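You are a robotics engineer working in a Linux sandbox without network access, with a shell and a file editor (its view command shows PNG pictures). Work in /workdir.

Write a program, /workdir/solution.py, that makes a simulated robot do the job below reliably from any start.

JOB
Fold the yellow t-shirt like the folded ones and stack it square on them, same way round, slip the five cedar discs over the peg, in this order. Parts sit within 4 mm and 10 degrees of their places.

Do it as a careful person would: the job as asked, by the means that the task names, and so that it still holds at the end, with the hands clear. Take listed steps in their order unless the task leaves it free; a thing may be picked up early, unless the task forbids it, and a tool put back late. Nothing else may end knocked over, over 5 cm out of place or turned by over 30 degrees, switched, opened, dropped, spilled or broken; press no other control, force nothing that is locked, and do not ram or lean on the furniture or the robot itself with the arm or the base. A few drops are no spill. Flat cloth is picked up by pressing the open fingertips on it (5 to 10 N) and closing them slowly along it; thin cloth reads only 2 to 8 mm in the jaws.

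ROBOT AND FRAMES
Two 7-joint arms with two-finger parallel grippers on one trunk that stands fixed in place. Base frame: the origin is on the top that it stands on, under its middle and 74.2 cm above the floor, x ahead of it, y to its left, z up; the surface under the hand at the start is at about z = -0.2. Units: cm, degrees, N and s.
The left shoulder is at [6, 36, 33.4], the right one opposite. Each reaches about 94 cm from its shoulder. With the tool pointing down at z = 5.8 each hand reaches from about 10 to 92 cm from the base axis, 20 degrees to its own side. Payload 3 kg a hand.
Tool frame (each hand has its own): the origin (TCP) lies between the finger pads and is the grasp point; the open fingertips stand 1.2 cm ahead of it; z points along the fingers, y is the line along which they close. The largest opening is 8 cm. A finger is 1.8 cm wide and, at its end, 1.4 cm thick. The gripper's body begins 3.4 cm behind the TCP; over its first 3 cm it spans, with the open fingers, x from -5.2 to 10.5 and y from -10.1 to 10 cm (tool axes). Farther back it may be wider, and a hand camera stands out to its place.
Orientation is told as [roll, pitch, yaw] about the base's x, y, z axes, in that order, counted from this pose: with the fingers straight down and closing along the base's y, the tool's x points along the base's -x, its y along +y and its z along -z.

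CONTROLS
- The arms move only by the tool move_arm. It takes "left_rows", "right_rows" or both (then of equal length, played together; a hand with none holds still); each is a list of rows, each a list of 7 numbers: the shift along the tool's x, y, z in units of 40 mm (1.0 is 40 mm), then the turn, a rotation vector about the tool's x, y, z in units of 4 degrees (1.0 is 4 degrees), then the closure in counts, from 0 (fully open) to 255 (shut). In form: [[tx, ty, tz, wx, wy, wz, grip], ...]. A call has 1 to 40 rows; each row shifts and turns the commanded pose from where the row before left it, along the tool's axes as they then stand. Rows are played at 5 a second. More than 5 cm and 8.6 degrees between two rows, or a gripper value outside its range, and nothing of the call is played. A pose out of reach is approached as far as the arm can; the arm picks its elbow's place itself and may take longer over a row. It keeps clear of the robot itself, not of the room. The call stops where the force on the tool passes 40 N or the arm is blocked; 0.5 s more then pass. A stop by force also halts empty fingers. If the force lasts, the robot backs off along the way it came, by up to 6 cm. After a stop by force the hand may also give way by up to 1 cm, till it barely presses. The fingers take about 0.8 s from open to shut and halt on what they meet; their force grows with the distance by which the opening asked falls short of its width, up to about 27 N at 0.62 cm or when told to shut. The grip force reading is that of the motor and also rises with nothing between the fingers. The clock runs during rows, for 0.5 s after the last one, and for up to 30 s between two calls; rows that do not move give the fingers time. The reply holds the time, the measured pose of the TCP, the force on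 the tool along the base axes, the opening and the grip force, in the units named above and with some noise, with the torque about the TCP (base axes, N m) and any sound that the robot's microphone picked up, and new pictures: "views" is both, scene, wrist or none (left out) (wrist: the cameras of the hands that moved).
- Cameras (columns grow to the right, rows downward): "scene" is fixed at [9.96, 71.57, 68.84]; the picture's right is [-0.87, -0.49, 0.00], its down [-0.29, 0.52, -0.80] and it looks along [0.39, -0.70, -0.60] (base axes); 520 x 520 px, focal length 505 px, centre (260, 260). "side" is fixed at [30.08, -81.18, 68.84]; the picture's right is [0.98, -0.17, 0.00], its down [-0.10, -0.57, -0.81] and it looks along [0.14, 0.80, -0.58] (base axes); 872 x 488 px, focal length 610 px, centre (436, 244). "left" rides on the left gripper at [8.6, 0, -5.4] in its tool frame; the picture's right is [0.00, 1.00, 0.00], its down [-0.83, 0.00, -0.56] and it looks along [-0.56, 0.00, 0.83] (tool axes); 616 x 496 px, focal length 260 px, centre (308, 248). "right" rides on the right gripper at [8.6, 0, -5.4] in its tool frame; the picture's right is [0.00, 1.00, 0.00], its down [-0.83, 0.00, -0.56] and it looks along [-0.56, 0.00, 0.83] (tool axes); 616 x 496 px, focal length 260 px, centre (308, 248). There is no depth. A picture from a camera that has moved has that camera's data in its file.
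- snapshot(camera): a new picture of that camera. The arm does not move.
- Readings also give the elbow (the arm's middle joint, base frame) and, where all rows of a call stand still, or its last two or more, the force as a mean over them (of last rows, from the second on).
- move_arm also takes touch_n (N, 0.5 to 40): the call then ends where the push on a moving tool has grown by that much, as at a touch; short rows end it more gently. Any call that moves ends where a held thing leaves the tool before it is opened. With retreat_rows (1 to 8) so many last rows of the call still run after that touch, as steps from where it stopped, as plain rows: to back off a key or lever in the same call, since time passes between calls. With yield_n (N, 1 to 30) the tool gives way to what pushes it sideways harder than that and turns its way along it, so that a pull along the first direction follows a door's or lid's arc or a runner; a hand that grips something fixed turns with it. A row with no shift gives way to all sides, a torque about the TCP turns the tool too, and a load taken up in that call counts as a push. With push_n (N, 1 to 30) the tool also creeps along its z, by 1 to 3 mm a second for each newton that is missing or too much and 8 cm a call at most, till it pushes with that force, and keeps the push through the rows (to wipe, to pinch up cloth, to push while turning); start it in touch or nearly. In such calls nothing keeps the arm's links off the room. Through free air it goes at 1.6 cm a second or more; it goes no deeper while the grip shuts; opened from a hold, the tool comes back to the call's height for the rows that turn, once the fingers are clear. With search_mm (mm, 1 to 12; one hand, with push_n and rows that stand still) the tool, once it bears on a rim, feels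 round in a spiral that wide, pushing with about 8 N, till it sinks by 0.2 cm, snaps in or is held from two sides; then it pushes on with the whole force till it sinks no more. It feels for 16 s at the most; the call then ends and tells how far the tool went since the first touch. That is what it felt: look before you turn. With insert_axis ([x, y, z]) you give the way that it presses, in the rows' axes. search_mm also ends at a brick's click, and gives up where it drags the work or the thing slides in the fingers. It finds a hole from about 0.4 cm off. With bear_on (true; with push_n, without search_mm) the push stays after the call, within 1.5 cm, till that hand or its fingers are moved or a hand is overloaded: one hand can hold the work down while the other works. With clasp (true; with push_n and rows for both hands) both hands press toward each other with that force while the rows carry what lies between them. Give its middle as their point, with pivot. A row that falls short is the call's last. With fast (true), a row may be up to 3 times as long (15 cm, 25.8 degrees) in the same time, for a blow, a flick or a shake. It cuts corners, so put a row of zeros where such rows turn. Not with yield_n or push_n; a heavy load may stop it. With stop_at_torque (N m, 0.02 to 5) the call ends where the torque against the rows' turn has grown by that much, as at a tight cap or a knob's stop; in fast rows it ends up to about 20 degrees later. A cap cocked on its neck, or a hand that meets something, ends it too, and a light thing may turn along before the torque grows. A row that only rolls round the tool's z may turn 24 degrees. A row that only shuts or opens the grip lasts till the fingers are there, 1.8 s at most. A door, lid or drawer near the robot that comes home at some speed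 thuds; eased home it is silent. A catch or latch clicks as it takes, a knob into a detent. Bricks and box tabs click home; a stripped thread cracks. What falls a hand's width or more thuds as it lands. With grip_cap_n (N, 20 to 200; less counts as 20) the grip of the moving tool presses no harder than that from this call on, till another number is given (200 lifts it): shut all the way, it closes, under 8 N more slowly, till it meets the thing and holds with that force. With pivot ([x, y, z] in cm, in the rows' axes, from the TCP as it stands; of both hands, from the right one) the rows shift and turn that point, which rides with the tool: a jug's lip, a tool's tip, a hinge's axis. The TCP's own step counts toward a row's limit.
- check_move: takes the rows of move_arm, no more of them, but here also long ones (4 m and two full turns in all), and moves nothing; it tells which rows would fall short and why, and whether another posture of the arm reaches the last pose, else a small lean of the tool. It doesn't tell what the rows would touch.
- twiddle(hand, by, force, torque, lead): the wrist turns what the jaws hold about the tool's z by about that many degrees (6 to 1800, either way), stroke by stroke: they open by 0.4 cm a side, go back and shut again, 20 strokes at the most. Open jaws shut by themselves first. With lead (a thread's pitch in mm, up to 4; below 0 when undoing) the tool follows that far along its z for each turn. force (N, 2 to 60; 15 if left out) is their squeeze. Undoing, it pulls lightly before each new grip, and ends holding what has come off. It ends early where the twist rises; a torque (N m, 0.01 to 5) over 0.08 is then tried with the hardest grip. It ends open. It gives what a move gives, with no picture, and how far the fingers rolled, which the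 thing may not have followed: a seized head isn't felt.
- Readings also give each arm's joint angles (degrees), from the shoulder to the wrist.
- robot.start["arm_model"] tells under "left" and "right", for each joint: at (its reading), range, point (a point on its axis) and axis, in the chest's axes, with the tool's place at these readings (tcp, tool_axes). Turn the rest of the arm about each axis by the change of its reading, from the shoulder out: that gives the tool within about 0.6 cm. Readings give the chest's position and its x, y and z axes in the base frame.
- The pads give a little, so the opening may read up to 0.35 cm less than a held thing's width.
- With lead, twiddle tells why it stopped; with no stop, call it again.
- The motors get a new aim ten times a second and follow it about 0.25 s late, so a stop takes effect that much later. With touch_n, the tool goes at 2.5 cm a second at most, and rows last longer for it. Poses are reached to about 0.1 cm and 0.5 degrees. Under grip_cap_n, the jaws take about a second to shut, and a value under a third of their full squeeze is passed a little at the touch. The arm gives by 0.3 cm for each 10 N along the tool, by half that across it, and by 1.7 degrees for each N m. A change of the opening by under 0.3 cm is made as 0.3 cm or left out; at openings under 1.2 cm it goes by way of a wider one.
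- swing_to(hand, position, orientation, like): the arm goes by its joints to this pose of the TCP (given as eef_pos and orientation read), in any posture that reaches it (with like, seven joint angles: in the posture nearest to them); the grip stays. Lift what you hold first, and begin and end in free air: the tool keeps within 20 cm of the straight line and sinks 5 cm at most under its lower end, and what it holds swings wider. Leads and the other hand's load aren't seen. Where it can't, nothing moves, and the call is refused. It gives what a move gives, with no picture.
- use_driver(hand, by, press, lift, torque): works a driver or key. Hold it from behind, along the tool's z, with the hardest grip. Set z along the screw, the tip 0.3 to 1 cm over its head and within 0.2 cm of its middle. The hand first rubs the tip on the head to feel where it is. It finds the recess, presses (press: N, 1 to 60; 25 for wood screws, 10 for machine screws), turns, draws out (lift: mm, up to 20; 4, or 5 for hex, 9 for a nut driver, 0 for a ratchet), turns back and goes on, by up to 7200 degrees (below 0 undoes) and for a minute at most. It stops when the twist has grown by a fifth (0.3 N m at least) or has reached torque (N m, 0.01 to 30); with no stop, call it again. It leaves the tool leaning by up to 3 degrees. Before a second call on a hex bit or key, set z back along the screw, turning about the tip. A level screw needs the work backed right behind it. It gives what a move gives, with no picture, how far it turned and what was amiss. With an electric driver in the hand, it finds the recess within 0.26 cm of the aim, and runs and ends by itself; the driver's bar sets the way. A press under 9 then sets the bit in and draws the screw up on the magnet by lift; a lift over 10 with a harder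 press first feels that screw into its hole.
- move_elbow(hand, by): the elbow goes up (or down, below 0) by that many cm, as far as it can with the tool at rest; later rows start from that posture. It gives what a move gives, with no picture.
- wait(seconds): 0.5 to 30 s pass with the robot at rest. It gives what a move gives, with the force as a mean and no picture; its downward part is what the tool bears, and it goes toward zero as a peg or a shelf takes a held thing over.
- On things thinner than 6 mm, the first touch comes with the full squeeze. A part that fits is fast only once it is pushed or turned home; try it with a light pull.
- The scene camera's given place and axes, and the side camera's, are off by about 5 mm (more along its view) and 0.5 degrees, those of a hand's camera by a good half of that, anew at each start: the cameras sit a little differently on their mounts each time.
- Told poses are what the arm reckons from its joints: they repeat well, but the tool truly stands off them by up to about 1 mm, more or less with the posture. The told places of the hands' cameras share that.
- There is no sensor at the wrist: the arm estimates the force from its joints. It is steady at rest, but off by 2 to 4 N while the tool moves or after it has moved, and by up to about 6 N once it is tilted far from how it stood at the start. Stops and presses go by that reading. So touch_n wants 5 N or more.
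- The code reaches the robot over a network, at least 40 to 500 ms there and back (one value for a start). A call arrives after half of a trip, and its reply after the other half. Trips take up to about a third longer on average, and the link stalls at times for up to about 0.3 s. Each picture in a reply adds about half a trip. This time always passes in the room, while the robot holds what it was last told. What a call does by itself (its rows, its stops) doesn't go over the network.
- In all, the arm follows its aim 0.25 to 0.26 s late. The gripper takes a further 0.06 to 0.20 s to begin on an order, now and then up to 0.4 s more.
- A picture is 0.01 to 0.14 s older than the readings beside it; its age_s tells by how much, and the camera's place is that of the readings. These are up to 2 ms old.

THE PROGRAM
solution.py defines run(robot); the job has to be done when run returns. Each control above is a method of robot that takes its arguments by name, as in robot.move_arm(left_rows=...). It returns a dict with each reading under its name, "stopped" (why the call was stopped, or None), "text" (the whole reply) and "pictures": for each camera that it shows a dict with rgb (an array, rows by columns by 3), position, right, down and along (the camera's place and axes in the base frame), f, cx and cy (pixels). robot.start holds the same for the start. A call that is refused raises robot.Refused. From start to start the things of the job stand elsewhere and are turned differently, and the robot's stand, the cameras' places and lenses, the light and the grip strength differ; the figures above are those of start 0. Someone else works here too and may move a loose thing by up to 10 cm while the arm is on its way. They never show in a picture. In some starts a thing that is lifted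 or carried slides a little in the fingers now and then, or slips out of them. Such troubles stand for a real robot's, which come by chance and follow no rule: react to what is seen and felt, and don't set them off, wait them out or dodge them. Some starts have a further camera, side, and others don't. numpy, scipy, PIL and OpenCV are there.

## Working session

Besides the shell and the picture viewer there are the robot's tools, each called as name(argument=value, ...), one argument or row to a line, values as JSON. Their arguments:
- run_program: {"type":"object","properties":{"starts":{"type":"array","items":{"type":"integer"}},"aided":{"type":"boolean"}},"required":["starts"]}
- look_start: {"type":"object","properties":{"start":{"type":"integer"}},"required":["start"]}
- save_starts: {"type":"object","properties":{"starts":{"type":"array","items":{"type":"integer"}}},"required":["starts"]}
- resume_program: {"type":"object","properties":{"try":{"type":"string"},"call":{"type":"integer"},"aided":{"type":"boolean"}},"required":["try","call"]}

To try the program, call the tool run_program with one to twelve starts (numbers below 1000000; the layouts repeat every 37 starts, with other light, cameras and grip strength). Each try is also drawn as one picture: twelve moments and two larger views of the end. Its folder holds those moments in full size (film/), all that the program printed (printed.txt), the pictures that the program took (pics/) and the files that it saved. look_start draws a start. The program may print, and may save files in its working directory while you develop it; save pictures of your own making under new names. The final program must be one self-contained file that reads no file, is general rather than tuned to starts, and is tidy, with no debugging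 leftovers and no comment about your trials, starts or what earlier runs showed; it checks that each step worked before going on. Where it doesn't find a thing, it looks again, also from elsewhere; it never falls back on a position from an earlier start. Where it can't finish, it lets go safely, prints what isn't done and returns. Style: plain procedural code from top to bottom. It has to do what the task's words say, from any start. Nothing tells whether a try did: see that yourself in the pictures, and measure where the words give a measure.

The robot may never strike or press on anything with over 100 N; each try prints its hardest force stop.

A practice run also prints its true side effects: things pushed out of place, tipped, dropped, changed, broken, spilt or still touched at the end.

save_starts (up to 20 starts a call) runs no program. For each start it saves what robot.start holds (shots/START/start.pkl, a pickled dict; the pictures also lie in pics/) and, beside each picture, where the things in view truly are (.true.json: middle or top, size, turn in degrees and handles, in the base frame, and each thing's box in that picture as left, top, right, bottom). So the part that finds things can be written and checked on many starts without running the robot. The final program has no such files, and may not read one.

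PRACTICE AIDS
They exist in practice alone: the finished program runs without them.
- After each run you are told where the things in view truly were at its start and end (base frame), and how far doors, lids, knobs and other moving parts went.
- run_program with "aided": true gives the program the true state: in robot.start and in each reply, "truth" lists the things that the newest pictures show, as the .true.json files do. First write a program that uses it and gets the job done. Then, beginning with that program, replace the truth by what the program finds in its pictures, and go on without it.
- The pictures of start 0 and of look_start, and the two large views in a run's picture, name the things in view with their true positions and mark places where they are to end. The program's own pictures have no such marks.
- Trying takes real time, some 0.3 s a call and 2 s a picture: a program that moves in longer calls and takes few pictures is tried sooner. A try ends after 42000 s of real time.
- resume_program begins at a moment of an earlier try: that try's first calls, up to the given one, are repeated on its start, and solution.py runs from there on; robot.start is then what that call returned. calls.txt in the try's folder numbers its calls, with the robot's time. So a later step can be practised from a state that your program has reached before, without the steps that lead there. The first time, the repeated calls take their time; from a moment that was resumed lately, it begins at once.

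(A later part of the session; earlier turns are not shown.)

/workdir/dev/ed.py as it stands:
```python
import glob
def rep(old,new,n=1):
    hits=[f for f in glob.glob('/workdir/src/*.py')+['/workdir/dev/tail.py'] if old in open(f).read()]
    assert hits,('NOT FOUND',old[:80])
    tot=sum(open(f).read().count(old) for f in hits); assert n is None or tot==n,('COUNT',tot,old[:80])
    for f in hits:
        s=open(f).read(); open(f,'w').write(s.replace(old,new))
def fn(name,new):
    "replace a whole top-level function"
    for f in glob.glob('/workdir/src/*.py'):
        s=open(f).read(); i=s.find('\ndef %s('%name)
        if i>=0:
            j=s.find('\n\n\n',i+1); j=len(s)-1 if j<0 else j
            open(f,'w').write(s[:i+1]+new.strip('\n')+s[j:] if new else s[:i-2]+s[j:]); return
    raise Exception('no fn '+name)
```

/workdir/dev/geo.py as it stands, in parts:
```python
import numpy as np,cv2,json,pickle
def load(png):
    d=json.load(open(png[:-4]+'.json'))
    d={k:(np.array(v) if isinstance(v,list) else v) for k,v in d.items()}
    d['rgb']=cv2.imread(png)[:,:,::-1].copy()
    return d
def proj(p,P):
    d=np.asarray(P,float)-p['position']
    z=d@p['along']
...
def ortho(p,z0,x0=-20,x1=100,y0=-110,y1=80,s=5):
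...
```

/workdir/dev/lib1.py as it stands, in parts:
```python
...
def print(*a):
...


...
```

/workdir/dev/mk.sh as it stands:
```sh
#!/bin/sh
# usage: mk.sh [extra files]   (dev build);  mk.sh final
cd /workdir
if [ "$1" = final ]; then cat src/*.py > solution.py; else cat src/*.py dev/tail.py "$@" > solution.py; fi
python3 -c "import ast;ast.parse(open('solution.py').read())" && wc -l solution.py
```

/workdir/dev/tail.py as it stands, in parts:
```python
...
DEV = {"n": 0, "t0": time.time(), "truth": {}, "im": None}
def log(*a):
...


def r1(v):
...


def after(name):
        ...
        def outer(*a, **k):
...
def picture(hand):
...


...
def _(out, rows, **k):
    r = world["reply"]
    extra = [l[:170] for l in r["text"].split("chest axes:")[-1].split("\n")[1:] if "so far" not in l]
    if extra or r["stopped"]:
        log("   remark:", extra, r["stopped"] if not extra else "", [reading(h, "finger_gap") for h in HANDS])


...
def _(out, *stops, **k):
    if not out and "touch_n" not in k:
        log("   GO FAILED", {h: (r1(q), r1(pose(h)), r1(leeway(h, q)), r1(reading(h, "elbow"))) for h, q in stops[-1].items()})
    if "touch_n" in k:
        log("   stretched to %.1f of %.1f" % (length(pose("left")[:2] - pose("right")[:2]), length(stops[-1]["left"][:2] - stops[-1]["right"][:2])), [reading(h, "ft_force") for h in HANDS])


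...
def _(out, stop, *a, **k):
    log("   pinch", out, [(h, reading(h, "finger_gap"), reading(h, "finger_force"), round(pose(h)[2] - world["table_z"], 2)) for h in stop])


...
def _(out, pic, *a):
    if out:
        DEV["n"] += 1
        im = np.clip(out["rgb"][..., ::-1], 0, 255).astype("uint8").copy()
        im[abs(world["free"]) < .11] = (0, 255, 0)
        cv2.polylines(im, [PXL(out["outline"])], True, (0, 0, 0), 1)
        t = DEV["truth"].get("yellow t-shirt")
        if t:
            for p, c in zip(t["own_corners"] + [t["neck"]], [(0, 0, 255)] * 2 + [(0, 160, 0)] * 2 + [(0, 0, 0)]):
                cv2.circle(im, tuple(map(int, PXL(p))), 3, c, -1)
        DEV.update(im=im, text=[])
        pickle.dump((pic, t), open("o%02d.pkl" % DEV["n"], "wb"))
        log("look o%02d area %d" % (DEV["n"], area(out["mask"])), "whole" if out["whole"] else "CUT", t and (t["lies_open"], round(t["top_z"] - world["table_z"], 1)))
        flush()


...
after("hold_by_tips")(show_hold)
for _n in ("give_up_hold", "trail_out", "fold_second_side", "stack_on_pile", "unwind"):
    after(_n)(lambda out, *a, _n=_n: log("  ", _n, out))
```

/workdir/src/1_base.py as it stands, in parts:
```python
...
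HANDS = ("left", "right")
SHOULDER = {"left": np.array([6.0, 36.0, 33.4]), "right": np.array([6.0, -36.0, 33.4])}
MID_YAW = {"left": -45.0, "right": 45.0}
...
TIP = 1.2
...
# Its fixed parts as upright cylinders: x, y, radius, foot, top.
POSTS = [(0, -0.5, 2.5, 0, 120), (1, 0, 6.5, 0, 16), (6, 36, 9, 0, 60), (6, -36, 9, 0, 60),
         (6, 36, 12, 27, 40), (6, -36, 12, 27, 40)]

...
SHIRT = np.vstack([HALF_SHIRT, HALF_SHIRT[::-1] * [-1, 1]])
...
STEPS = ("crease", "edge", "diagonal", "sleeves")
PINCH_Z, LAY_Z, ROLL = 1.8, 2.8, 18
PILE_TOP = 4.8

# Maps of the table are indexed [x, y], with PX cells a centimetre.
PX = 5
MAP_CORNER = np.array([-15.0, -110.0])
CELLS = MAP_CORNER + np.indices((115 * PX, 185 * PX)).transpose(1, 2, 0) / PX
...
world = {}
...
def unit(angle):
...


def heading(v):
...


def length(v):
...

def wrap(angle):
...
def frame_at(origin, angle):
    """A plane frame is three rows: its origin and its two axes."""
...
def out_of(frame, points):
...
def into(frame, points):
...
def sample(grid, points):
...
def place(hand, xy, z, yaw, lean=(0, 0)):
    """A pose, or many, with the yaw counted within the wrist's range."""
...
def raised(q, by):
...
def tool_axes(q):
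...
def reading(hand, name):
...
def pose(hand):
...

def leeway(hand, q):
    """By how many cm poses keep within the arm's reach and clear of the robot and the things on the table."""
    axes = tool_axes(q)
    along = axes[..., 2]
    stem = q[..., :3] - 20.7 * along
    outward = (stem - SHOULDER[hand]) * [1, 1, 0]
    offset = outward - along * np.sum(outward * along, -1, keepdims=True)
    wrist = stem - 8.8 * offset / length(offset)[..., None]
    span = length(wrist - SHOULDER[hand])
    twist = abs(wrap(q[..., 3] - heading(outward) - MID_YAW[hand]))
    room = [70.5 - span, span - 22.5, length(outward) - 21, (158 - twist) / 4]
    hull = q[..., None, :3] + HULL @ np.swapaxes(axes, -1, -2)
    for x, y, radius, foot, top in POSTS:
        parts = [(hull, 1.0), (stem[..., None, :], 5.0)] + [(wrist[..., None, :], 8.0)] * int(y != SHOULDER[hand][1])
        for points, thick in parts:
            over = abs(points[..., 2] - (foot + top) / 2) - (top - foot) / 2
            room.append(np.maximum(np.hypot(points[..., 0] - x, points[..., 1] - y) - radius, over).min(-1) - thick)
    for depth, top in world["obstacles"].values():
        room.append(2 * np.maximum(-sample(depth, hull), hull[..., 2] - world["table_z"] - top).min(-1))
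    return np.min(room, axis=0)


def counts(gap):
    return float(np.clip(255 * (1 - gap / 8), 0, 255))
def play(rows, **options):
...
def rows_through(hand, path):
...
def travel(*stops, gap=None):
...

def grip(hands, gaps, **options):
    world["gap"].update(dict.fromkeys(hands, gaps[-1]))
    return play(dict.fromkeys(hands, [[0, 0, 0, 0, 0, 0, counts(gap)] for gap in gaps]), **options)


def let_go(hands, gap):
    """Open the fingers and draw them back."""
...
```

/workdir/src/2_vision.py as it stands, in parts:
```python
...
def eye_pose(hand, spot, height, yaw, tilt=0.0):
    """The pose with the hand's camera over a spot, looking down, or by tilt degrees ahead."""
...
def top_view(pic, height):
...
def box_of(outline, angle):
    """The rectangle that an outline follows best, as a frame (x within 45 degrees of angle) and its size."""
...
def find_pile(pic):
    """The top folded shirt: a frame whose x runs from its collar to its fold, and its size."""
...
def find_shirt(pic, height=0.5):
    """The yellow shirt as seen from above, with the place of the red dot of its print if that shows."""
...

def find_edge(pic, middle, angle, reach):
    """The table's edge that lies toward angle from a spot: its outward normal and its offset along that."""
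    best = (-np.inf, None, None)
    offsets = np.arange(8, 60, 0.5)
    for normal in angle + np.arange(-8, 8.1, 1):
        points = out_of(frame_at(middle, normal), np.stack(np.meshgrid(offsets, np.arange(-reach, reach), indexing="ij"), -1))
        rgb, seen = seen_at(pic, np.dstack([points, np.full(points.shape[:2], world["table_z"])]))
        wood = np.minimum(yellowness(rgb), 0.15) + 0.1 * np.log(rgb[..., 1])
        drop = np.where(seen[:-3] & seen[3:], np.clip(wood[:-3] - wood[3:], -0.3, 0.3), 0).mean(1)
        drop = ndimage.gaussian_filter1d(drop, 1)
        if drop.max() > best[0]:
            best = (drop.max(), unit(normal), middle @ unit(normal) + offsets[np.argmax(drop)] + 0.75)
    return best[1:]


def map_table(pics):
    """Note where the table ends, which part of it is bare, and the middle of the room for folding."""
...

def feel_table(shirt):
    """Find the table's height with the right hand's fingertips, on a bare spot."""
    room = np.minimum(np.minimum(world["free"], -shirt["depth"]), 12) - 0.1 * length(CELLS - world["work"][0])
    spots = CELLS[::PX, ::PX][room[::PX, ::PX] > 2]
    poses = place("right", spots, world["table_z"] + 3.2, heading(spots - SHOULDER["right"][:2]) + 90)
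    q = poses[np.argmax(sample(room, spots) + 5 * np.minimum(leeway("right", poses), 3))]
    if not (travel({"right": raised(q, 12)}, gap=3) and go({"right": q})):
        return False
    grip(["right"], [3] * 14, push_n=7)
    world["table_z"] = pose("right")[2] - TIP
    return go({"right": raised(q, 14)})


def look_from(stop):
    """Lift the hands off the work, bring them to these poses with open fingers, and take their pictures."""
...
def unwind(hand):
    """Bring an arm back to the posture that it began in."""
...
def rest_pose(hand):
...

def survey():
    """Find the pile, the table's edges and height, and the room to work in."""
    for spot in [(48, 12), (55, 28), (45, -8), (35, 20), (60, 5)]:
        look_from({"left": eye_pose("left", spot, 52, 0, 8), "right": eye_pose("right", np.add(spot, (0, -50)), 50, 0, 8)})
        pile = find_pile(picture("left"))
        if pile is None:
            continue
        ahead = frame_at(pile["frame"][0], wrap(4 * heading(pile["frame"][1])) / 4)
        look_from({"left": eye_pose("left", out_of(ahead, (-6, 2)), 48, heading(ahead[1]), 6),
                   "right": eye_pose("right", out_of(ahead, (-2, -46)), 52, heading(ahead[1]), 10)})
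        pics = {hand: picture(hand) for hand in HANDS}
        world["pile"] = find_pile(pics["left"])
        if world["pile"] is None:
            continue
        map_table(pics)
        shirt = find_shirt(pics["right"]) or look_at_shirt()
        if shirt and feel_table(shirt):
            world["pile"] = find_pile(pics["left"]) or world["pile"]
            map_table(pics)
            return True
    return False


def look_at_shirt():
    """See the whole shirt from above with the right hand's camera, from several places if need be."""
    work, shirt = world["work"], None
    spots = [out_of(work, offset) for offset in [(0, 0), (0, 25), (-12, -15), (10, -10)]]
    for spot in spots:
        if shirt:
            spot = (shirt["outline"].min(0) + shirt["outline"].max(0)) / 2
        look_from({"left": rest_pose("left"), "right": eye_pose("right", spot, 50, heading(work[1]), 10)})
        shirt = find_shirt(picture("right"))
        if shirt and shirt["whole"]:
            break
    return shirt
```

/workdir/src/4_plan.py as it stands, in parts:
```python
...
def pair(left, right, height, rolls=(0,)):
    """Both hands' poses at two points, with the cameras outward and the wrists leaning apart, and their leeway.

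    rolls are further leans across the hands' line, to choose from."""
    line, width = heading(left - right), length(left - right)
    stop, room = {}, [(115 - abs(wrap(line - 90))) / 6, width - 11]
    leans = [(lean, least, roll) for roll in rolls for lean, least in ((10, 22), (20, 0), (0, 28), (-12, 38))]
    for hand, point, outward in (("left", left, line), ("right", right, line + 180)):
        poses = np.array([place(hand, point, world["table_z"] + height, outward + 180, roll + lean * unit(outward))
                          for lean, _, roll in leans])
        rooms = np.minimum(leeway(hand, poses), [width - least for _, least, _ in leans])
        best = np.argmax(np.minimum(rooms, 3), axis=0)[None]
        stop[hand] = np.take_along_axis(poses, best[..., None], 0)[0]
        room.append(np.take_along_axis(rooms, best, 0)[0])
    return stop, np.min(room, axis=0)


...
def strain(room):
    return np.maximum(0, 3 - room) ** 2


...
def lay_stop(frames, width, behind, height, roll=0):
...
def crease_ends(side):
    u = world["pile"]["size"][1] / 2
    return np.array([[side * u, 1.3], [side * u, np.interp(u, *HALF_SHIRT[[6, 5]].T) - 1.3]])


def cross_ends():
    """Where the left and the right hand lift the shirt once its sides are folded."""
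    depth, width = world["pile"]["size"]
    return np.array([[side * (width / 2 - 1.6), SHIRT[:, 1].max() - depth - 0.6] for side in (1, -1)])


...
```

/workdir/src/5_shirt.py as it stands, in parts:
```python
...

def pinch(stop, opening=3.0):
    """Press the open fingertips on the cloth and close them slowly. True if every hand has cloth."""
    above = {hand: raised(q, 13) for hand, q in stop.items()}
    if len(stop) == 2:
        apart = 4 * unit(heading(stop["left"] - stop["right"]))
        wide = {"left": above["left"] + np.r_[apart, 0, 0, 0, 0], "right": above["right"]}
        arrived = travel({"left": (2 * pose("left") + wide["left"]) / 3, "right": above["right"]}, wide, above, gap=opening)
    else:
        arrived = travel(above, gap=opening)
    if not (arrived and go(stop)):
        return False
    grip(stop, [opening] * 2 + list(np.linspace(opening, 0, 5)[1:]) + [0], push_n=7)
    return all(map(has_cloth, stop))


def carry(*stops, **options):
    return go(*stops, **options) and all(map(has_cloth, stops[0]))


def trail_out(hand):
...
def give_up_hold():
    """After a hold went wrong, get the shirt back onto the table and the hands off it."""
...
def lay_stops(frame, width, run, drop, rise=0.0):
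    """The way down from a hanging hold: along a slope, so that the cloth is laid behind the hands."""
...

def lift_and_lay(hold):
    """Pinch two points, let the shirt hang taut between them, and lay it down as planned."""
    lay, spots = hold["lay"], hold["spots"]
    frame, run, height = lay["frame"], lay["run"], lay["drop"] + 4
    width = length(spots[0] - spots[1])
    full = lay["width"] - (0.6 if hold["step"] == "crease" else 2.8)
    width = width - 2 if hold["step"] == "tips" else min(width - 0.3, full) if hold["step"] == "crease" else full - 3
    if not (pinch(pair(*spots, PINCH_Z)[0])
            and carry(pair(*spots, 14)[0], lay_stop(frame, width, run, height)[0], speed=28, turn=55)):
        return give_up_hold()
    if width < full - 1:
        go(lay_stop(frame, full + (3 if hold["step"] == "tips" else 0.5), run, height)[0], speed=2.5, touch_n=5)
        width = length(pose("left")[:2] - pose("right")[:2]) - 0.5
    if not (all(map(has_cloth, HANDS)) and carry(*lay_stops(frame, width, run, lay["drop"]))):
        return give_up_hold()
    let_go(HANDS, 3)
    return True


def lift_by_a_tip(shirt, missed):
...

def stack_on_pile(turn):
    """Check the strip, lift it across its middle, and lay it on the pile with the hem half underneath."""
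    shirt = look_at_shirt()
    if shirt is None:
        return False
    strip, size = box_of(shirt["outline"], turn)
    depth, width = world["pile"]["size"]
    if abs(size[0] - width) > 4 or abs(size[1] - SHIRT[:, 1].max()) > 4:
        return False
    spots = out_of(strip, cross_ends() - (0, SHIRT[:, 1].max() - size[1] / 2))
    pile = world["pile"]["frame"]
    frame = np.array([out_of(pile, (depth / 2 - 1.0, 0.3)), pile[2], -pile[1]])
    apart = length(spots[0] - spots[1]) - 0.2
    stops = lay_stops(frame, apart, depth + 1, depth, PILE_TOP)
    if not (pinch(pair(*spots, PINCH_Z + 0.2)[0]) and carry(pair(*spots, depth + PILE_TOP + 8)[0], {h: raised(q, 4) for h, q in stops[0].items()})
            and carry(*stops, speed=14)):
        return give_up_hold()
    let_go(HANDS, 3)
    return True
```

```bash
cd /workdir; cat > /tmp/e.py <<'EOF'
import sys; sys.path.insert(0,'dev')
from ed import *
rep('''POSTS = [(0, -0.5, 2.5, 0, 120), (1, 0, 6.5, 0, 16), (6, 36, 9, 0, 60), (6, -36, 9, 0, 60),
         (6, 36, 12, 27, 40), (6, -36, 12, 27, 40)]''','''POSTS = [(-1, 0, 2.5, 0, 120), (0, 0, 4.5, 0, 12), (5, 36, 10, 0, 60), (5, -36, 10, 0, 60),
         (6, 36, 13, 27, 40), (6, -36, 13, 27, 40)]''')
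rep('''PILE_TOP = 4.8
''','''PILE_TOP = 4.8

# The cedar discs.
DISCS, DISC_RADIUS, DISC_HEIGHT = 5, 1.8, 1.6
''')
rep('''def leeway(hand, q):''','''def clearance(q, points, gap):
    """How far points keep from the fingers, the palm and the camera of a hand at these poses."""
    local = (points - q[..., None, :3]) @ tool_axes(q)
    local[..., 1] = abs(local[..., 1])
    boxes = np.array([[(-0.9, gap / 2, -3.4), (0.9, gap / 2 + 1.7, TIP)], [(-4, 0, -25), (4, 10.1, -3.4)],
                      [(-5.2, 0, -25), (11, 2.5, -3.4)]])
    return np.min([length(local - np.clip(local, low, high)).min(-1) for low, high in boxes], axis=0)


def leeway(hand, q):''')
rep('''    return np.min(room, axis=0)


def counts''','''    if "peg" in world:
        room.append(2 * clearance(q, world["peg"] - np.outer([0, 2.5, 5, 7.5], (0, 0, 1)), 6) - 3)
    return np.min(room, axis=0)


def counts''')
fn('go','''
def follow(paths, **options):
    """Play a row for each pose of the hands' paths. True if the hands arrived."""
    for first in range(0, max(map(len, paths.values())), 40):
        parts = {hand: path[first:first + 40] for hand, path in paths.items()}
        rows = {hand: rows_through(hand, part) for hand, part in parts.items()}
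        stride = max(max(length(row[:3]) / 1.22, length(row[3:6]) / 2.1) for r in rows.values() for row in r)
        if stride > 3 or not play(rows, **options, **({"fast": True} if stride > 1 else {})):
            return False
        for hand, part in parts.items():
            off = pose(hand) - part[-1]
            if length(off[:3]) > 1.2 or length(wrap(off[3:])) > 6:
                return False
    return True


def go(*stops, speed=22.0, turn=38.0, gap=None, **options):
    """Move through stops, each a dict of a pose for every moving hand. True if the hands arrived.

    Where an arm falls short, its elbow is moved and it goes on from there."""
    ways = {hand: np.array([pose(hand)] + [stop[hand] for stop in stops]) for hand in stops[0]}
    if gap is not None:
        world["gap"].update(dict.fromkeys(ways, gap))
    steps = np.diff(list(ways.values()), axis=1)
    seconds = np.maximum(length(steps[..., :3]) / speed, length(steps[..., 3:]) / turn).max(0)
    due = np.r_[0, np.cumsum(5 * seconds + 1e-6)]
    ticks = np.linspace(0, due[-1], int(np.ceil(due[-1])) + 1)[1:]
    paths = {hand: np.stack([np.interp(ticks, due, c) for c in way.T], 1) for hand, way in ways.items()}
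    for shift in (20, -6, None):
        if follow(paths, **options):
            return True
        text = world["reply"]["text"]
        if shift is None or world["reply"]["stopped"]:
            return False
        if "other arm" in text and len(paths) == 2 and length(pose("left")[:3] - pose("right")[:3]) < 30:
            world["reply"] = world["robot"].move_elbow(hand="right", by=-6)
        else:
            for hand in [hand for hand in paths if hand + " hand out of reach" in text]:
                world["reply"] = world["robot"].move_elbow(hand=hand, by=shift)
        reached = np.argmin(sum(length((path - pose(hand)) / (1, 1, 1, 2, 2, 2)) for hand, path in paths.items()))
        paths = {hand: path[reached:] for hand, path in paths.items()}
''')
rep('''def grip(hands, gaps, **options):''','''def touch_down(hand, by):
    """Lower a hand slowly until it touches, by so much at most. True if it touched."""
    go({hand: raised(pose(hand), -by)}, speed=1.6, touch_n=6)
    return bool(world["reply"]["stopped"])


def feel_height(hand, by):
    """The height of what lies under the fingertips, or None if they find nothing within so many cm."""
    lowest = pose(hand)[2] - by
    for _ in range(4):
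        if not touch_down(hand, pose(hand)[2] - lowest):
            return None
        grip([hand], [world["gap"][hand]] * 5, push_n=9)
        if reading(hand, "ft_force")[2] > 5.5:
            return pose(hand)[2] - TIP
    return None


def grip(hands, gaps, **options):''')
fn('feel_table','''
def bare_spot(room):
    """A pose of the right hand just over the table, where there is room and both hands reach."""
    room = np.minimum(room, 13) - 0.05 * length(CELLS - world["peg"][:2])
    spots = CELLS[::PX, ::PX][room[::PX, ::PX] > 1]
    poses = {hand: place(hand, spots, world["table_z"] + 3.2, heading(spots - SHOULDER[hand][:2]) + 2 * MID_YAW[hand]) for hand in HANDS}
    return poses["right"][np.argmax(sample(room, spots) + 5 * np.minimum(leeway("right", poses["right"]), 4)
                                    + 0.5 * np.minimum(leeway("left", poses["left"]), 4))]


def feel_table(shirt):
    """Find the table's height with the right hand's fingertips."""
    q = bare_spot(np.minimum(world["free"], -shirt["depth"]))
    height = feel_height("right", 4.5) if travel({"right": raised(q, 12)}, gap=3) and go({"right": q}) else None
    if height is None:
        return False
    world["table_z"] = height
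    return go({"right": raised(q, 14)})
''')
rep('''def find_edge(pic''','''def ring_of(grid, radius):
    """A map's values on a circle round each cell."""
    return np.array([np.roll(grid, shift, (0, 1)) for shift in np.round(unit(np.arange(0, 360, 30)) * radius * PX).astype(int)])


def peaks_of(score, least):
    peaks = (score == ndimage.maximum_filter(score, 3 * PX)) & (score > least)
    spots = []
    for peak, top in sorted(zip(CELLS[peaks].tolist(), score[peaks]), key=lambda found: -found[1]):
        weights = np.maximum(0, score - top / 2) * (length(CELLS - peak) < 1.2)
        spots.append(np.average(CELLS.reshape(-1, 2), axis=0, weights=weights.ravel()))
    return spots


def find_peg(pic, near, within):
    """The peg, from a picture taken about straight above it: a spot of pale wood with the brown board all round."""
    rgb, seen = top_view(pic, near[2] - world["table_z"])
    pale = np.log(cv2.GaussianBlur(np.maximum(2 * rgb[..., 1] - rgb[..., 2], 4), (0, 0), 0.15 * PX))
    score = pale - np.sort(ring_of(pale, 1.5), axis=0)[-3]
    spots = peaks_of(score * (seen & (length(CELLS - near[:2]) < within) & (rgb[..., 2] < 0.85 * rgb[..., 0])), 0.2)
    return np.r_[spots[0], near[2]] if spots else None


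def find_discs(pic, height=2.2):
    """The middles of orange rings whose tops are at about this height over the table."""
    rgb, seen = top_view(pic, height)
    orange = cv2.GaussianBlur(rgb[..., 0] - rgb[..., 1], (0, 0), 0.12 * PX) * seen
    ring, around = np.sort(ring_of(orange, 1.2), axis=0), np.sort(ring_of(orange, DISC_RADIUS + 0.9), axis=0)
    score = np.minimum(ring[1] - orange, 1.3 * (ring[1] - around[6])) / (abs(ring[6]) + 15)
    return peaks_of(score * (world["on_table"] > 0), 0.25)


def find_edge(pic''')
fn('survey','''
def survey():
    """Find the pile, the peg, the table's edges and height, and the room to work in."""
    for spot in [(48, 12), (55, 28), (45, -8), (35, 20), (60, 5)]:
        look_from({"left": eye_pose("left", spot, 52, 0, 8), "right": eye_pose("right", np.add(spot, (0, -50)), 50, 0, 8)})
        pile = find_pile(picture("left"))
        if pile is None:
            continue
        ahead = frame_at(pile["frame"][0], wrap(4 * heading(pile["frame"][1])) / 4)
        before_pile = out_of(ahead, (-15, 0))
        look_from({"left": eye_pose("left", before_pile, 48, heading(ahead[1]), 12),
                   "right": eye_pose("right", out_of(ahead, (-2, -46)), 52, heading(ahead[1]), 10)})
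        pics = {hand: picture(hand) for hand in HANDS}
        pile, peg = find_pile(pics["left"]), find_peg(pics["left"], np.r_[before_pile, 10], 9)
        if pile is None or peg is None:
            continue
        world.update(pile=pile, peg=peg)
        map_table(pics)
        shirt = find_shirt(pics["right"]) or look_at_shirt()
        if shirt and feel_table(shirt) and look_at_pile():
            map_table(pics)
            return True
    return False


def over_pile():
    """The left hand's picture from straight above the pile."""
    pile = world["pile"]["frame"]
    look_from({"right": rest_pose("right"), "left": eye_pose("left", pile[0], 44, heading(pile[1]), 6)})
    return picture("left")


def look_at_pile():
    pile = find_pile(over_pile())
    if pile and pile["whole"]:
        world["pile"] = pile
    return pile is world["pile"]
''')
rep('''    work, shirt = world["work"], None
''','''    for hand, limit in (("left", 75), ("right", 115)):
        if np.abs(reading(hand, "joint angles")[:5:2]).max() > limit:
            look_from({"left": rest_pose("left"), "right": rest_pose("right")})
            unwind(hand)
    work, shirt = world["work"], None
''')
# plan
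rep('''width - 11]''','''width - 6]''')
rep('''best = np.argmax(np.minimum(rooms, 3), axis=0)[None]''','''best = np.argmax(np.minimum(rooms, 2.5), axis=0)[None]''')
rep('''return np.maximum(0, 3 - room) ** 2''','''return 1.4 * np.maximum(0, 2.5 - room) ** 2''')
rep('''    u = world["pile"]["size"][1] / 2
''','''    u = world["pile"]["size"][1] / 2 - 0.25
''')
rep('''[[side * (width / 2 - 1.6), SHIRT[:, 1].max() - depth - 0.6]''','''[[side * (width / 2 - 3.9), SHIRT[:, 1].max() - depth - 0.5]''')
fn('pinch','''
def pinch(stop, opening=3.0):
    """Press the open fingertips on the cloth and close them slowly. True if every hand has cloth."""
    above = {hand: raised(q, 13) for hand, q in stop.items()}
    if len(stop) == 2:
        apart = 6 * unit(heading(stop["left"] - stop["right"]))
        wide = {"left": above["left"] + np.r_[apart, 0, 0, 0, 0], "right": above["right"]}
        if not (travel({"left": (2 * pose("left") + wide["left"]) / 3, "right": above["right"]}, wide, above, gap=opening) and go(stop)):
            return False
    else:
        if not (travel(above, gap=opening) and go({hand: raised(q, 4) for hand, q in stop.items()})):
            return False
        go(stop, speed=2.5, touch_n=9)
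    closing = np.linspace(opening, 0, int(opening / 0.75) + 1)
    grip(stop, [opening] * 2 + list(closing) + [0], push_n=6.5)
    if min(reading(hand, "finger_force") for hand in stop) < 15:
        grip(stop, [0] * 3)
    return all(map(has_cloth, stop))
''')
fn('lift_and_lay','''
def lift_and_lay(hold):
    """Pinch two points, let the shirt hang taut between them, and lay it down as planned."""
    lay, spots = hold["lay"], hold["spots"]
    frame, run, height = lay["frame"], lay["run"], lay["drop"] + 4
    width = length(spots[0] - spots[1]) - 1.5
    if hold["step"] != "tips":
        width = np.clip(width, lay["width"] - 6, lay["width"] - 1)
    if not (pinch(pair(*spots, PINCH_Z)[0])
            and carry(pair(*spots, 14)[0], lay_stop(frame, width, run, height)[0], speed=28, turn=55)):
        return give_up_hold()
    spread = np.r_[(lay["width"] + 2.5 - width) / 2 * frame[1], 0, 0, 0, 0]
    go({"left": pose("left") + spread, "right": pose("right") - spread}, speed=1.6, touch_n=5)
    width = length(pose("left")[:2] - pose("right")[:2]) - 0.8
    if not (all(map(has_cloth, HANDS)) and carry(*lay_stops(frame, width, run, lay["drop"]))):
        return give_up_hold()
    let_go(HANDS, 3)
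    return True
''')
fn('stack_on_pile','''
def stack_on_pile(turn):
    """Check the strip, lift it across its middle, and lay it on the pile with the hem half underneath."""
    look_at_pile()
    shirt = look_at_shirt()
    if shirt is None:
        return False
    strip, size = box_of(shirt["outline"], turn)
    depth, width = world["pile"]["size"]
    if abs(size[0] - width) > 4 or abs(size[1] - SHIRT[:, 1].max()) > 4:
        return False
    spots = out_of(strip, cross_ends() - (0, SHIRT[:, 1].max() - size[1] / 2))
    pile = world["pile"]["frame"]
    frame = np.array([out_of(pile, (depth / 2 - WIDE_PINCH / 2, 0.3)), pile[2], -pile[1]])
    stops = lay_stops(frame, length(spots[0] - spots[1]) + 0.5, depth - 1.5, depth - 2, PILE_TOP)
    if not (pinch(pair(*spots, PINCH_Z + 0.2)[0], WIDE_PINCH)
            and carry(pair(*spots, depth + 12)[0], {hand: raised(q, 5) for hand, q in stops[0].items()}) and carry(*stops, speed=14)):
        return give_up_hold()
    # The rear fingers stroke the pinched loop over, so that it lies flat.
    grip(HANDS, [2.5])
    stroked = {hand: pose(hand) + np.r_[4.5 * pile[1], 0.3, 0, 0, 0] for hand in HANDS}
    go(stroked, speed=8)
    go({hand: raised(pose(hand), 8) for hand in HANDS})
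    return True
''')
rep('''PINCH_Z, LAY_Z, ROLL = 1.8, 2.8, 18
''','''PINCH_Z, LAY_Z, ROLL = 1.8, 2.8, 18
# A pinch this wide takes the layers underneath as well.
WIDE_PINCH = 7.0
''')
rep('''extra = [l[:170] for l in r["text"].split("chest axes:")[-1].split("\\n")[1:] if "so far" not in l]
    if extra or r["stopped"]:
        log("   remark:", extra, r["stopped"] if not extra else "", [reading(h, "finger_gap") for h in HANDS])''',
'''extra = [l.replace("out of reach, approached as far as the arm can", "short")[:230] for l in r["text"].split("chest axes:")[-1].split("\\n")[1:] if "so far" not in l[:40] and "changed by as much as was asked" not in l]
    if extra:
        log("   remark:", extra, [reading(h, "finger_gap") for h in HANDS], [np.round(reading(h, "joint angles")).astype(int).tolist() for h in HANDS if h + " hand out" in r["text"]])''')
rep('''    if "touch_n" in k:
        log("   stretched''','''    if "touch_n" in k and len(stops[0]) == 2:
        log("   stretched''')
rep('''round(pose(h)[2] - world["table_z"], 2)) for h in stop])''','''r1(pose(h)[2] - world["table_z"])) for h in stop])''')
rep('''round(t["top_z"] - world["table_z"], 1)''','''r1(t["top_z"] - world["table_z"])''')
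EOF
python3 /tmp/e.py
cat > src/6_discs.py <<'EOF'


# ---------------------------------------------------------------- the discs

def make_way_for(hand):
    other = HANDS[hand == "left"]
    aside = rest_pose("right") if other == "right" else place("left", out_of(world["pile"]["frame"], (0, 38)), 36, 0)
    if length(pose(other)[:3] - aside[:3]) > 2:
        look_from({other: aside})


def locate_peg():
    """Find the peg's top for the right hand: its place from two views half a turn apart, its height by touch."""
    make_way_for("right")
    yaws, peg, seen = np.arange(0, 180, 15), world["peg"], []
    yaw = yaws[np.argmax(np.minimum(*[leeway("right", eye_pose("right", peg, 27, yaws + turn, 34.2)) for turn in (0, 180)]))]
    for turn in (0, 180):
        for _ in range(4):
            look_from({"right": eye_pose("right", peg, 27, yaw + turn, 34.2)})
            aim, peg = peg, find_peg(picture("right"), peg, 5)
            if peg is None:
                return False
            if length(peg - aim) < 0.4:
                break
        seen.append(peg)
    peg = np.mean(seen, axis=0)
    q = place("right", peg, peg[2] + 3, heading(peg - SHOULDER["right"]) + 45)
    height = feel_height("right", 5) if travel({"right": raised(q, 6)}, gap=0) and go({"right": q}) else None
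    go({"right": raised(q, 6)})
    if height is not None:
        world["peg"] = np.r_[peg[:2], height]
    return height is not None


def look_for_discs():
    """The discs that lie about loose, from further places too while none shows."""
    make_way_for("right")
    around = frame_at(world["peg"][:2], heading(world["work"][1]))
    for offset in [(-3, -4), (-3, -28), (-3, 16), (16, -24), (16, 0), (5, -50)]:
        yaws = heading(around[1]) + np.array([0, 30, -30, 60, -60, 90, -90, 130, 180])
        poses = eye_pose("right", out_of(around, offset), 38, yaws)
        look_from({"right": poses[np.argmax(np.minimum(leeway("right", poses), 3))]})
        discs = [disc for disc in find_discs(picture("right")) if length(disc - around[0]) > 2.2]
        if discs:
            return discs
    return []


def approach(hand, q):
    """Stops that lead to a pose over a disc, turning the hand where there is room."""
    clear = raised(pose(hand), max(0, world["table_z"] + 15 - pose(hand)[2]))
    turned = place(hand, (max(q[0], 0.5 * (q[0] + clear[0])), 0.7 * q[1] + 0.3 * clear[1]), q[2] + 15, q[3], q[4:])
    return [clear, turned, raised(q, 11)]


def plan_grasp(disc, others, failed):
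    """A hand and a pose for picking a disc up, with the fingers and the hand clear of all else."""
    yaw, lean, side = (g.ravel() for g in np.meshgrid(np.arange(0, 360, 10), (0, 12, -12, 24, -20, 36), (0, 14, -14)))
    points = np.array([np.r_[other, world["table_z"] + 1.6] for other in others] + [(0, 0, -50)])
    choices = []
    for hand in HANDS:
        poses = place(hand, disc, world["table_z"] + 1.5, yaw, lean[:, None] * unit(yaw) + side[:, None] * unit(yaw + 90))
        crowded = np.maximum(0, DISC_RADIUS + 1 - clearance(poses, points, 5.4))
        costs = 2 * strain(leeway(hand, poses)) + 25 * crowded ** 2 + abs(lean) / 6 + abs(side) / 2 + 5 * (hand == "left")
        choices += [(costs[i], hand, poses[i]) for i in np.argsort(costs)[:20]]
    for _, hand, q in sorted(choices, key=lambda choice: choice[0]):
        if any(hand == h and length(q[:2] - f[:2]) < 1.5 and abs(wrap(q[3] - f[3])) < 25 for h, f in failed):
            continue
        make_way_for(hand)
        way = np.array(approach(hand, q) + [q])
        path = np.vstack([np.linspace(a, b, 4)[1:] for a, b in zip(way, way[1:])])
        if "fall short" not in world["robot"].check_move(**{hand + "_rows": rows_through(hand, path)})["text"]:
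            return hand, q
    return None


def has_disc(hand):
    return world["gap"][hand] == 0 and reading(hand, "finger_gap") > 1


def reach_for_disc(hand, q, opening, top):
    """Come over a disc and look once more. Gives the pose put right, or None if the disc is no longer there."""
    if not travel(*[{hand: stop} for stop in approach(hand, q)], gap=8):
        return None
    near = [disc for disc in find_discs(picture(hand), top) if length(disc - q[:2]) < 2.2]
    if not near:
        return None
    q = np.r_[near[0], q[2:]]
    return q if go({hand: raised(q, 8)}, {hand: raised(q, 2.8)}, speed=10, gap=opening) else None


def set_disc_down(hand, spot):
    """Carry the disc to the bare spot and put it down there, level as it was picked up."""
    now = pose(hand)
    turns = np.arange(-180, 180, 15)
    poses = place(hand, spot, world["table_z"] + 3.2, now[3] + turns, length(now[4:]) * unit(heading(now[4:]) + turns))
    q = poses[np.argmin(strain(leeway(hand, poses)) + abs(poses[:, 3] - now[3]) / 100)]
    high = raised(now, world["table_z"] + 14 - now[2])
    out = np.r_[(2 * high[:2] + q[:2]) / 3, high[2:]]
    if go({hand: high}, {hand: out}, {hand: raised(q, 11)}, {hand: q}, turn=60) and has_disc(hand):
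        touch_down(hand, 2.2)
    held = has_disc(hand)
    if held and pose(hand)[2] > world["table_z"] + 4:
        touch_down(hand, pose(hand)[2] - world["table_z"] - 1.5)
    let_go([hand], 6)
    return held and length(pose(hand)[:2] - spot[:2]) < 7


def fetch_disc(hand, q, spot):
    """Pick a disc up where it lies and bring it to the bare spot."""
    if reach_for_disc(hand, q, 5.4, 2.2) is None:
        return False
    if touch_down(hand, 2.8):
        go({hand: raised(pose(hand), 0.2)})
    if pose(hand)[2] < world["table_z"] + 3.0:
        grip([hand], [0, 0])
    if not has_disc(hand):
        let_go([hand], 5.4)
        return False
    return set_disc_down(hand, spot)


def grip_centred(spot):
    """Take the disc from the bare spot, centring it in the right hand by closing twice, a quarter turn apart."""
    q = reach_for_disc("right", np.r_[spot[:2], world["table_z"] + TIP + 0.2, spot[3:]], 6.5, DISC_HEIGHT)
    if q is None:
        return False
    if not touch_down("right", 2.8) or pose("right")[2] < q[2] + 0.3:
        grip(["right"], [4.5, 4, 0, 5])
        go({"right": q - (0, 0, 0, 90, 0, 0)}, turn=80)
        grip(["right"], [4, 0, 0])
    if has_disc("right") and abs(reading("right", "finger_gap") - 2 * DISC_RADIUS) < 0.45:
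        return True
    let_go(["right"], 6.5)
    return False


def slip_over_peg(spot):
    """Bring the held disc over the peg, feel it on, and let it go as far down as the hand gets."""
    peg, now = world["peg"], pose("right")
    on_top = place("right", peg, peg[2] + now[2] - world["table_z"], heading(peg - SHOULDER["right"]) + 45)
    over = raised(on_top, 4)
    if go({"right": raised(now, over[2] - now[2])}, {"right": over}, {"right": raised(on_top, 1)}) and has_disc("right"):
        if touch_down("right", 2.6) and pose("right")[2] > on_top[2] - 1:
            grip(["right"], [0] * 8, push_n=8, search_mm=6)
        if has_disc("right") and pose("right")[2] < on_top[2] - 0.6:
            touch_down("right", pose("right")[2] - (peg[2] - 2.7))
        if has_disc("right") and pose("right")[2] < on_top[2] - 1.8:
            let_go(["right"], 5.5)
            return True
    if has_disc("right"):
        set_disc_down("right", spot)
    return False


def thread_discs():
    """Slip the discs over the peg, one by one. Gives how many are on it."""
    if not (locate_peg() or locate_peg()):
        return 0
    spot, failed, count = bare_spot(world["free"]), [], 0
    for _ in range(4 * DISCS):
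        discs = sorted(look_for_discs(), key=lambda disc: length(disc - spot[:2]))
        if not discs:
            break
        if length(discs[0] - spot[:2]) > 1.5:
            plans = (plan_grasp(disc, discs[:i] + discs[i + 1:], failed) for i, disc in enumerate(discs))
            grasp = next(filter(None, plans), None)
            if grasp is None:
                failed = []
                continue
            if not fetch_disc(*grasp, spot):
                failed.append(grasp)
                continue
        make_way_for("right")
        if grip_centred(spot) and slip_over_peg(spot):
            count += 1
        if count == DISCS:
            break
    return count
EOF
cat >> dev/tail.py <<'EOF'
after("locate_peg")(lambda out: log("locate_peg", out, np.round(world["peg"], 2).tolist(), {k: DEV["truth"].get("washing board", {}).get(k) for k in ("centre", "yaw", "foot_top_z")}))
after("find_peg")(lambda out, *a: log("   find_peg", out if out is None else np.round(out, 2).tolist()))


@after("find_discs")
def _(out, pic, *a):
    T = [t["centre"][:2] for t in DEV.get("things", []) if t["name"] == "cedar disc"]
    log("   discs", r1(out), "err", T and r1([length(np.array(T) - d).min() for d in out]))


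after("plan_grasp")(lambda out, *a: log("plan_grasp", out and (out[0], r1(out[1]), r1(leeway(*out)))))
after("touch_down")(lambda out, h, by: log("   touch", out, "z %.2f" % (pose(h)[2] - world["table_z"]), np.round(pose(h)[:2], 2).tolist(), reading(h, "ft_force"), reading(h, "finger_gap")))
for _n in ("fetch_disc", "grip_centred", "slip_over_peg", "thread_discs"):
    after(_n)(lambda out, *a, _n=_n: log("  ", _n, out, [reading(h, "finger_gap") for h in HANDS]))
EOF
cat > dev/r2.py <<'EOF'


def run(robot):
    world.update(robot=robot, reply=robot.start, gap=dict.fromkeys(HANDS, 8), table_z=0.0, obstacles={})
    if not survey():
        return print("no survey")
    shirt = look_at_shirt()
    world["free"] = np.minimum(world["free"], -shirt["depth"])
    world["obstacles"]["heap"] = (shirt["depth"], 9)
    print(thread_discs())
EOF
dev/mk.sh dev/r2.py
cat > /tmp/t.py <<'EOF'
import sys,glob,json,time; sys.path.insert(0,'dev')
import geo
for f in sorted(glob.glob('src/*.py')): exec(open(f).read())
import pickle
for d in sorted(glob.glob('runs/010*')):
    world.update(pickle.load(open(d+'/world.pkl','rb')))
    p=geo.load(d+'/pics/004_left.png'); t=time.time()
    P=world['pile']['frame']
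    D=find_discs(p); g=find_peg(p,np.r_[out_of(P,(-15,0)),10],9)
    print(d,np.round(into(P,np.array(D)),1).tolist(), g is not None and into(P,g[:2]).round(1),round(time.time()-t,1))
EOF
python3 /tmp/t.py
```

```text
1326 solution.py
runs/010_start370 [[-28.0, -10.6], [-27.8, -4.0], [-27.5, 2.6], [-27.5, -20.7], [-30.8, 12.2]] [-23.2   1.6] 0.3
runs/010_start377 [[-27.3, -5.6], [-27.9, -10.8], [-27.8, -16.2], [-25.6, 8.1], [-27.5, 2.3]] [-23.1   1.4] 0.2
runs/010_start379 [[-27.5, -2.2], [-26.6, -8.4], [-24.0, -14.8], [-30.6, 12.4], [-31.3, -15.1]] [-22.8  -0.7] 0.2
runs/010_start383 [[-30.2, -3.9], [-29.3, 8.9], [-27.7, -11.0], [-24.3, -18.1], [-27.5, 2.1]] [-23.1   1.1] 0.2
runs/010_start384 [[-29.0, -9.9], [-26.9, -4.4], [-28.9, -15.8], [-28.4, 7.4], [-26.8, 2.1]] [-22.9   3. ] 0.2
runs/010_start394 [[-27.0, -10.9], [-27.0, -17.3], [-26.8, 1.9], [-27.2, 11.8], [-30.6, -3.9]] [-15.9  -6. ] 0.2
runs/010_start395 [[-27.4, 9.0], [-29.3, -17.5], [-27.8, -4.1], [-28.0, -10.7], [-30.9, 2.3]] [-23.1  -2.1] 0.2
runs/010_start403 [[-27.6, -18.0], [-29.0, -2.1], [-26.4, 10.9], [-29.8, 4.8]] [-16.7   1.1] 0.2
```

```bash
cd /workdir; cat > /tmp/e.py <<'EOF'
import sys; sys.path.insert(0,'dev')
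from ed import *
rep('''score = pale - np.sort(ring_of(pale, 1.5), axis=0)[-3]''','''score = pale - ring_of(pale, 1.6).max(0)''')
rep('''    for spot in [(48, 12), (55, 28), (45, -8), (35, 20), (60, 5)]:
        look_from({"left": eye''','''    for spot, beside in [((48, 12), (6, 0)), ((55, 28), (8, 3)), ((45, -8), (8, -3)), ((35, 20), (3, 0)), ((60, 5), (7, 0))]:
        look_from({"left": eye''')
rep('''before_pile = out_of(ahead, (-15, 0))''','''before_pile = out_of(ahead, np.subtract((-pile["size"][0] / 2, 0), beside))''')
EOF
python3 /tmp/e.py; dev/mk.sh dev/r2.py
```

```text
1326 solution.py
```

run_program(
  starts=[0,32,26,370],
  aided=true,
)

```text
start 0: the program ran to its end; ended at 249 s after 151 calls; force stops 0; side effects: none; picture: runs/016_start0/film.png
truly, at the start (base frame, cm): yellow t-shirt middle [60.0, -36.0, 2.8], its own corners (two of the hem, then the upper outer ends) [[56.8, -37.1, 0.6], [59.3, -37.8, -0.1], [65.7, -44.7, -0.1], [57.5, -26.0, -0.1]], the middle of its top edge [64.4, -34.4, 0.0], 21% lying open; cedar disc middle [30.3, -2.8, 1.2], turned 84.0 degrees; cedar disc middle [28.7, 7.2, 1.4], turned 96.0 degrees; cedar disc middle [28.0, 13.8, 1.4], turned 96.0 degrees; cedar disc middle [27.4, 20.4, 1.4], turned 96.0 degrees; cedar disc middle [22.7, 29.6, 1.1], turned 67.0 degrees; folded green t-shirt middle [55.0, 21.5, 3.7], turned 97.0 degrees; folded blue t-shirt middle [55.0, 22.4, 1.6], turned 94.0 degrees; washing board middle [50.8, 21.6, 4.6], turned 96.0 degrees; orange towel middle [59.0, 49.4, 2.3], its own corners [[58.5, 57.5, 0.3], [49.4, 46.6, 1.3], [68.5, 45.3, 0.1], [55.1, 55.1, 5.1]], 24% lying open; cedar board middle [28.0, 13.8, 0.2], turned 96.0 degrees
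truly, at the end (base frame, cm): yellow t-shirt middle [60.0, -36.0, 2.8], its own corners (two of the hem, then the upper outer ends) [[56.8, -37.1, 0.6], [59.3, -37.8, -0.1], [65.7, -44.7, -0.1], [57.5, -26.0, -0.1]], the middle of its top edge [64.4, -34.4, 0.0], 21% lying open; cedar disc middle [36.5, 20.0, 1.4], turned 152.0 degrees; cedar disc middle [36.5, 20.0, 3.0], turned 161.0 degrees; cedar disc middle [36.6, 20.1, 4.6], turned 163.0 degrees; cedar disc middle [36.6, 20.1, 6.2], turned 161.0 degrees; cedar disc middle [36.4, 20.1, 7.8], turned 128.0 degrees; cedar board middle [28.1, 13.8, 0.2], turned 95.0 degrees; washing board middle [50.9, 21.6, 4.6], turned 96.0 degrees; folded green t-shirt middle [55.0, 21.5, 3.7], turned 97.0 degrees; folded blue t-shirt middle [55.0, 22.3, 1.6], turned 95.0 degrees; orange towel middle [59.0, 49.4, 2.3], its own corners [[58.5, 57.5, 0.3], [49.4, 46.6, 1.3], [68.5, 45.3, 0.1], [55.1, 55.1, 5.1]], 24% lying open
5

start 32: the program ran to its end; ended at 460 s after 1119 calls; force stops 7, the hardest at 110 N; side effects: none; picture: runs/016_start32/film.png
truly, at the start (base frame, cm): yellow t-shirt middle [40.0, -60.7, 2.7], its own corners (two of the hem, then the upper outer ends) [[37.2, -62.5, 0.5], [39.8, -62.6, -0.2], [47.5, -68.0, -0.2], [35.4, -51.4, -0.1]], the middle of its top edge [44.0, -58.2, -0.1], 22% lying open; cedar disc middle [10.7, -24.1, 1.1], turned -82.0 degrees; cedar disc middle [14.1, -12.5, 1.3], turned 179.0 degrees; cedar disc middle [12.9, -7.4, 1.3], turned 88.0 degrees; cedar disc middle [10.0, -0.1, 1.1], turned 32.0 degrees; cedar disc middle [11.8, 7.4, 1.3], turned -178.0 degrees; folded green t-shirt middle [40.7, -3.6, 3.6], turned 89.0 degrees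; folded blue t-shirt middle [40.8, -2.7, 1.5], turned 86.0 degrees; washing board middle [36.6, -2.9, 4.5], turned 88.0 degrees
truly, at the end (base frame, cm): yellow t-shirt middle [40.0, -60.7, 2.7], its own corners (two of the hem, then the upper outer ends) [[37.2, -62.5, 0.5], [39.8, -62.6, -0.2], [47.5, -68.0, -0.2], [35.4, -51.4, -0.1]], the middle of its top edge [44.0, -58.2, -0.1], 22% lying open; cedar disc middle [10.6, -24.1, 1.1], turned -81.0 degrees; cedar disc middle [22.5, -2.1, 1.3], turned -85.0 degrees; cedar disc middle [22.3, -2.0, 2.9], turned -178.0 degrees; cedar disc middle [22.4, -2.0, 6.1], turned -150.0 degrees; cedar disc middle [22.4, -2.0, 4.5], turned -81.0 degrees; orange towel middle [48.6, 23.5, 2.2], its own corners [[49.3, 31.5, 0.2], [38.7, 22.0, 1.2], [57.4, 18.1, 0.0], [45.5, 29.7, 5.0]], 24% lying open
4

start 26: the program ran to its end; ended at 613 s after 793 calls; force stops 0; side effects: none; picture: runs/016_start26/film.png
truly, at the start (base frame, cm): yellow t-shirt middle [39.7, -41.2, 2.4], its own corners (two of the hem, then the upper outer ends) [[36.3, -40.8, 0.2], [38.3, -42.5, -0.5], [40.8, -51.6, -0.6], [41.9, -31.1, -0.5]], the middle of its top edge [44.3, -41.7, -0.5], 21% lying open; cedar disc middle [17.2, -3.9, 0.7], turned -125.0 degrees; cedar disc middle [16.4, 4.8, 0.9], turned 115.0 degrees; cedar disc middle [16.5, 12.6, 0.9], turned 81.0 degrees; cedar disc middle [13.8, 19.8, 0.7], turned -130.0 degrees; cedar disc middle [15.6, 27.7, 0.8], turned -63.0 degrees; folded green t-shirt middle [44.5, 13.2, 3.3], turned 82.0 degrees; folded blue t-shirt middle [44.7, 14.0, 1.1], turned 80.0 degrees; washing board middle [40.6, 14.3, 4.1], turned 81.0 degrees; orange towel middle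 [55.5, 39.1, 1.8], its own corners [[57.1, 47.0, -0.2], [45.6, 38.8, 0.8], [63.7, 32.7, -0.4], [53.2, 45.6, 4.7]], 24% lying open
truly, at the end (base frame, cm): yellow t-shirt middle [39.7, -41.2, 2.4], its own corners (two of the hem, then the upper outer ends) [[36.3, -40.8, 0.2], [38.3, -42.5, -0.5], [40.8, -51.6, -0.6], [41.9, -31.1, -0.5]], the middle of its top edge [44.3, -41.7, -0.5], 21% lying open; cedar disc middle [33.5, -16.7, 0.1], turned -129.0 degrees; cedar disc middle [26.3, 16.5, 0.9], turned -173.0 degrees; cedar disc middle [26.3, 16.5, 2.5], turned 147.0 degrees; cedar disc middle [31.3, -9.5, 0.1], turned -127.0 degrees; cedar disc middle [15.7, 27.7, 0.7], turned -61.0 degrees; orange towel middle [55.5, 39.1, 1.8], its own corners [[57.1, 47.0, -0.2], [45.6, 38.8, 0.8], [63.7, 32.7, -0.4], [53.2, 45.6, 4.7]], 24% lying open
2

start 370: the program ran to its end; ended at 733 s after 1368 calls; force stops 1, the hardest at 40 N; side effects: none; picture: runs/016_start370/film.png
truly, at the start (base frame, cm): yellow t-shirt middle [41.6, -52.9, 3.0], its own corners (two of the hem, then the upper outer ends) [[38.4, -54.0, 0.8], [40.9, -54.7, 0.1], [47.3, -61.6, 0.0], [39.1, -42.9, 0.1]], the middle of its top edge [46.0, -51.3, 0.1], 21% lying open; cedar disc middle [11.9, -19.7, 1.3], turned 84.0 degrees; cedar disc middle [10.3, -9.7, 1.5], turned 96.0 degrees; cedar disc middle [9.6, -3.1, 1.5], turned 96.0 degrees; cedar disc middle [8.9, 3.5, 1.5], turned 96.0 degrees; cedar disc middle [4.3, 12.6, 1.2], turned 67.0 degrees; folded green t-shirt middle [36.6, 4.6, 3.8], turned 97.0 degrees; folded blue t-shirt middle [36.6, 5.5, 1.7], turned 94.0 degrees; washing board middle [32.4, 4.7, 4.7], turned 96.0 degrees
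truly, at the end (base frame, cm): yellow t-shirt middle [41.6, -52.9, 3.0], its own corners (two of the hem, then the upper outer ends) [[38.4, -54.0, 0.8], [40.9, -54.7, 0.1], [47.3, -61.6, 0.0], [39.1, -42.9, 0.1]], the middle of its top edge [46.0, -51.3, 0.1], 21% lying open; cedar disc middle [18.6, 3.2, 1.5], turned -175.0 degrees; cedar disc middle [18.7, 3.2, 3.1], turned -165.0 degrees; cedar disc middle [18.6, 3.0, 4.7], turned -168.0 degrees; cedar disc middle [9.0, 3.5, 1.5], turned 96.0 degrees; cedar disc middle [4.4, 12.7, 1.2], turned 68.0 degrees; orange towel middle [40.6, 32.5, 2.4], its own corners [[40.1, 40.6, 0.4], [31.0, 29.7, 1.4], [50.1, 28.4, 0.2], [36.6, 38.2, 5.3]], 24% lying open
3
```

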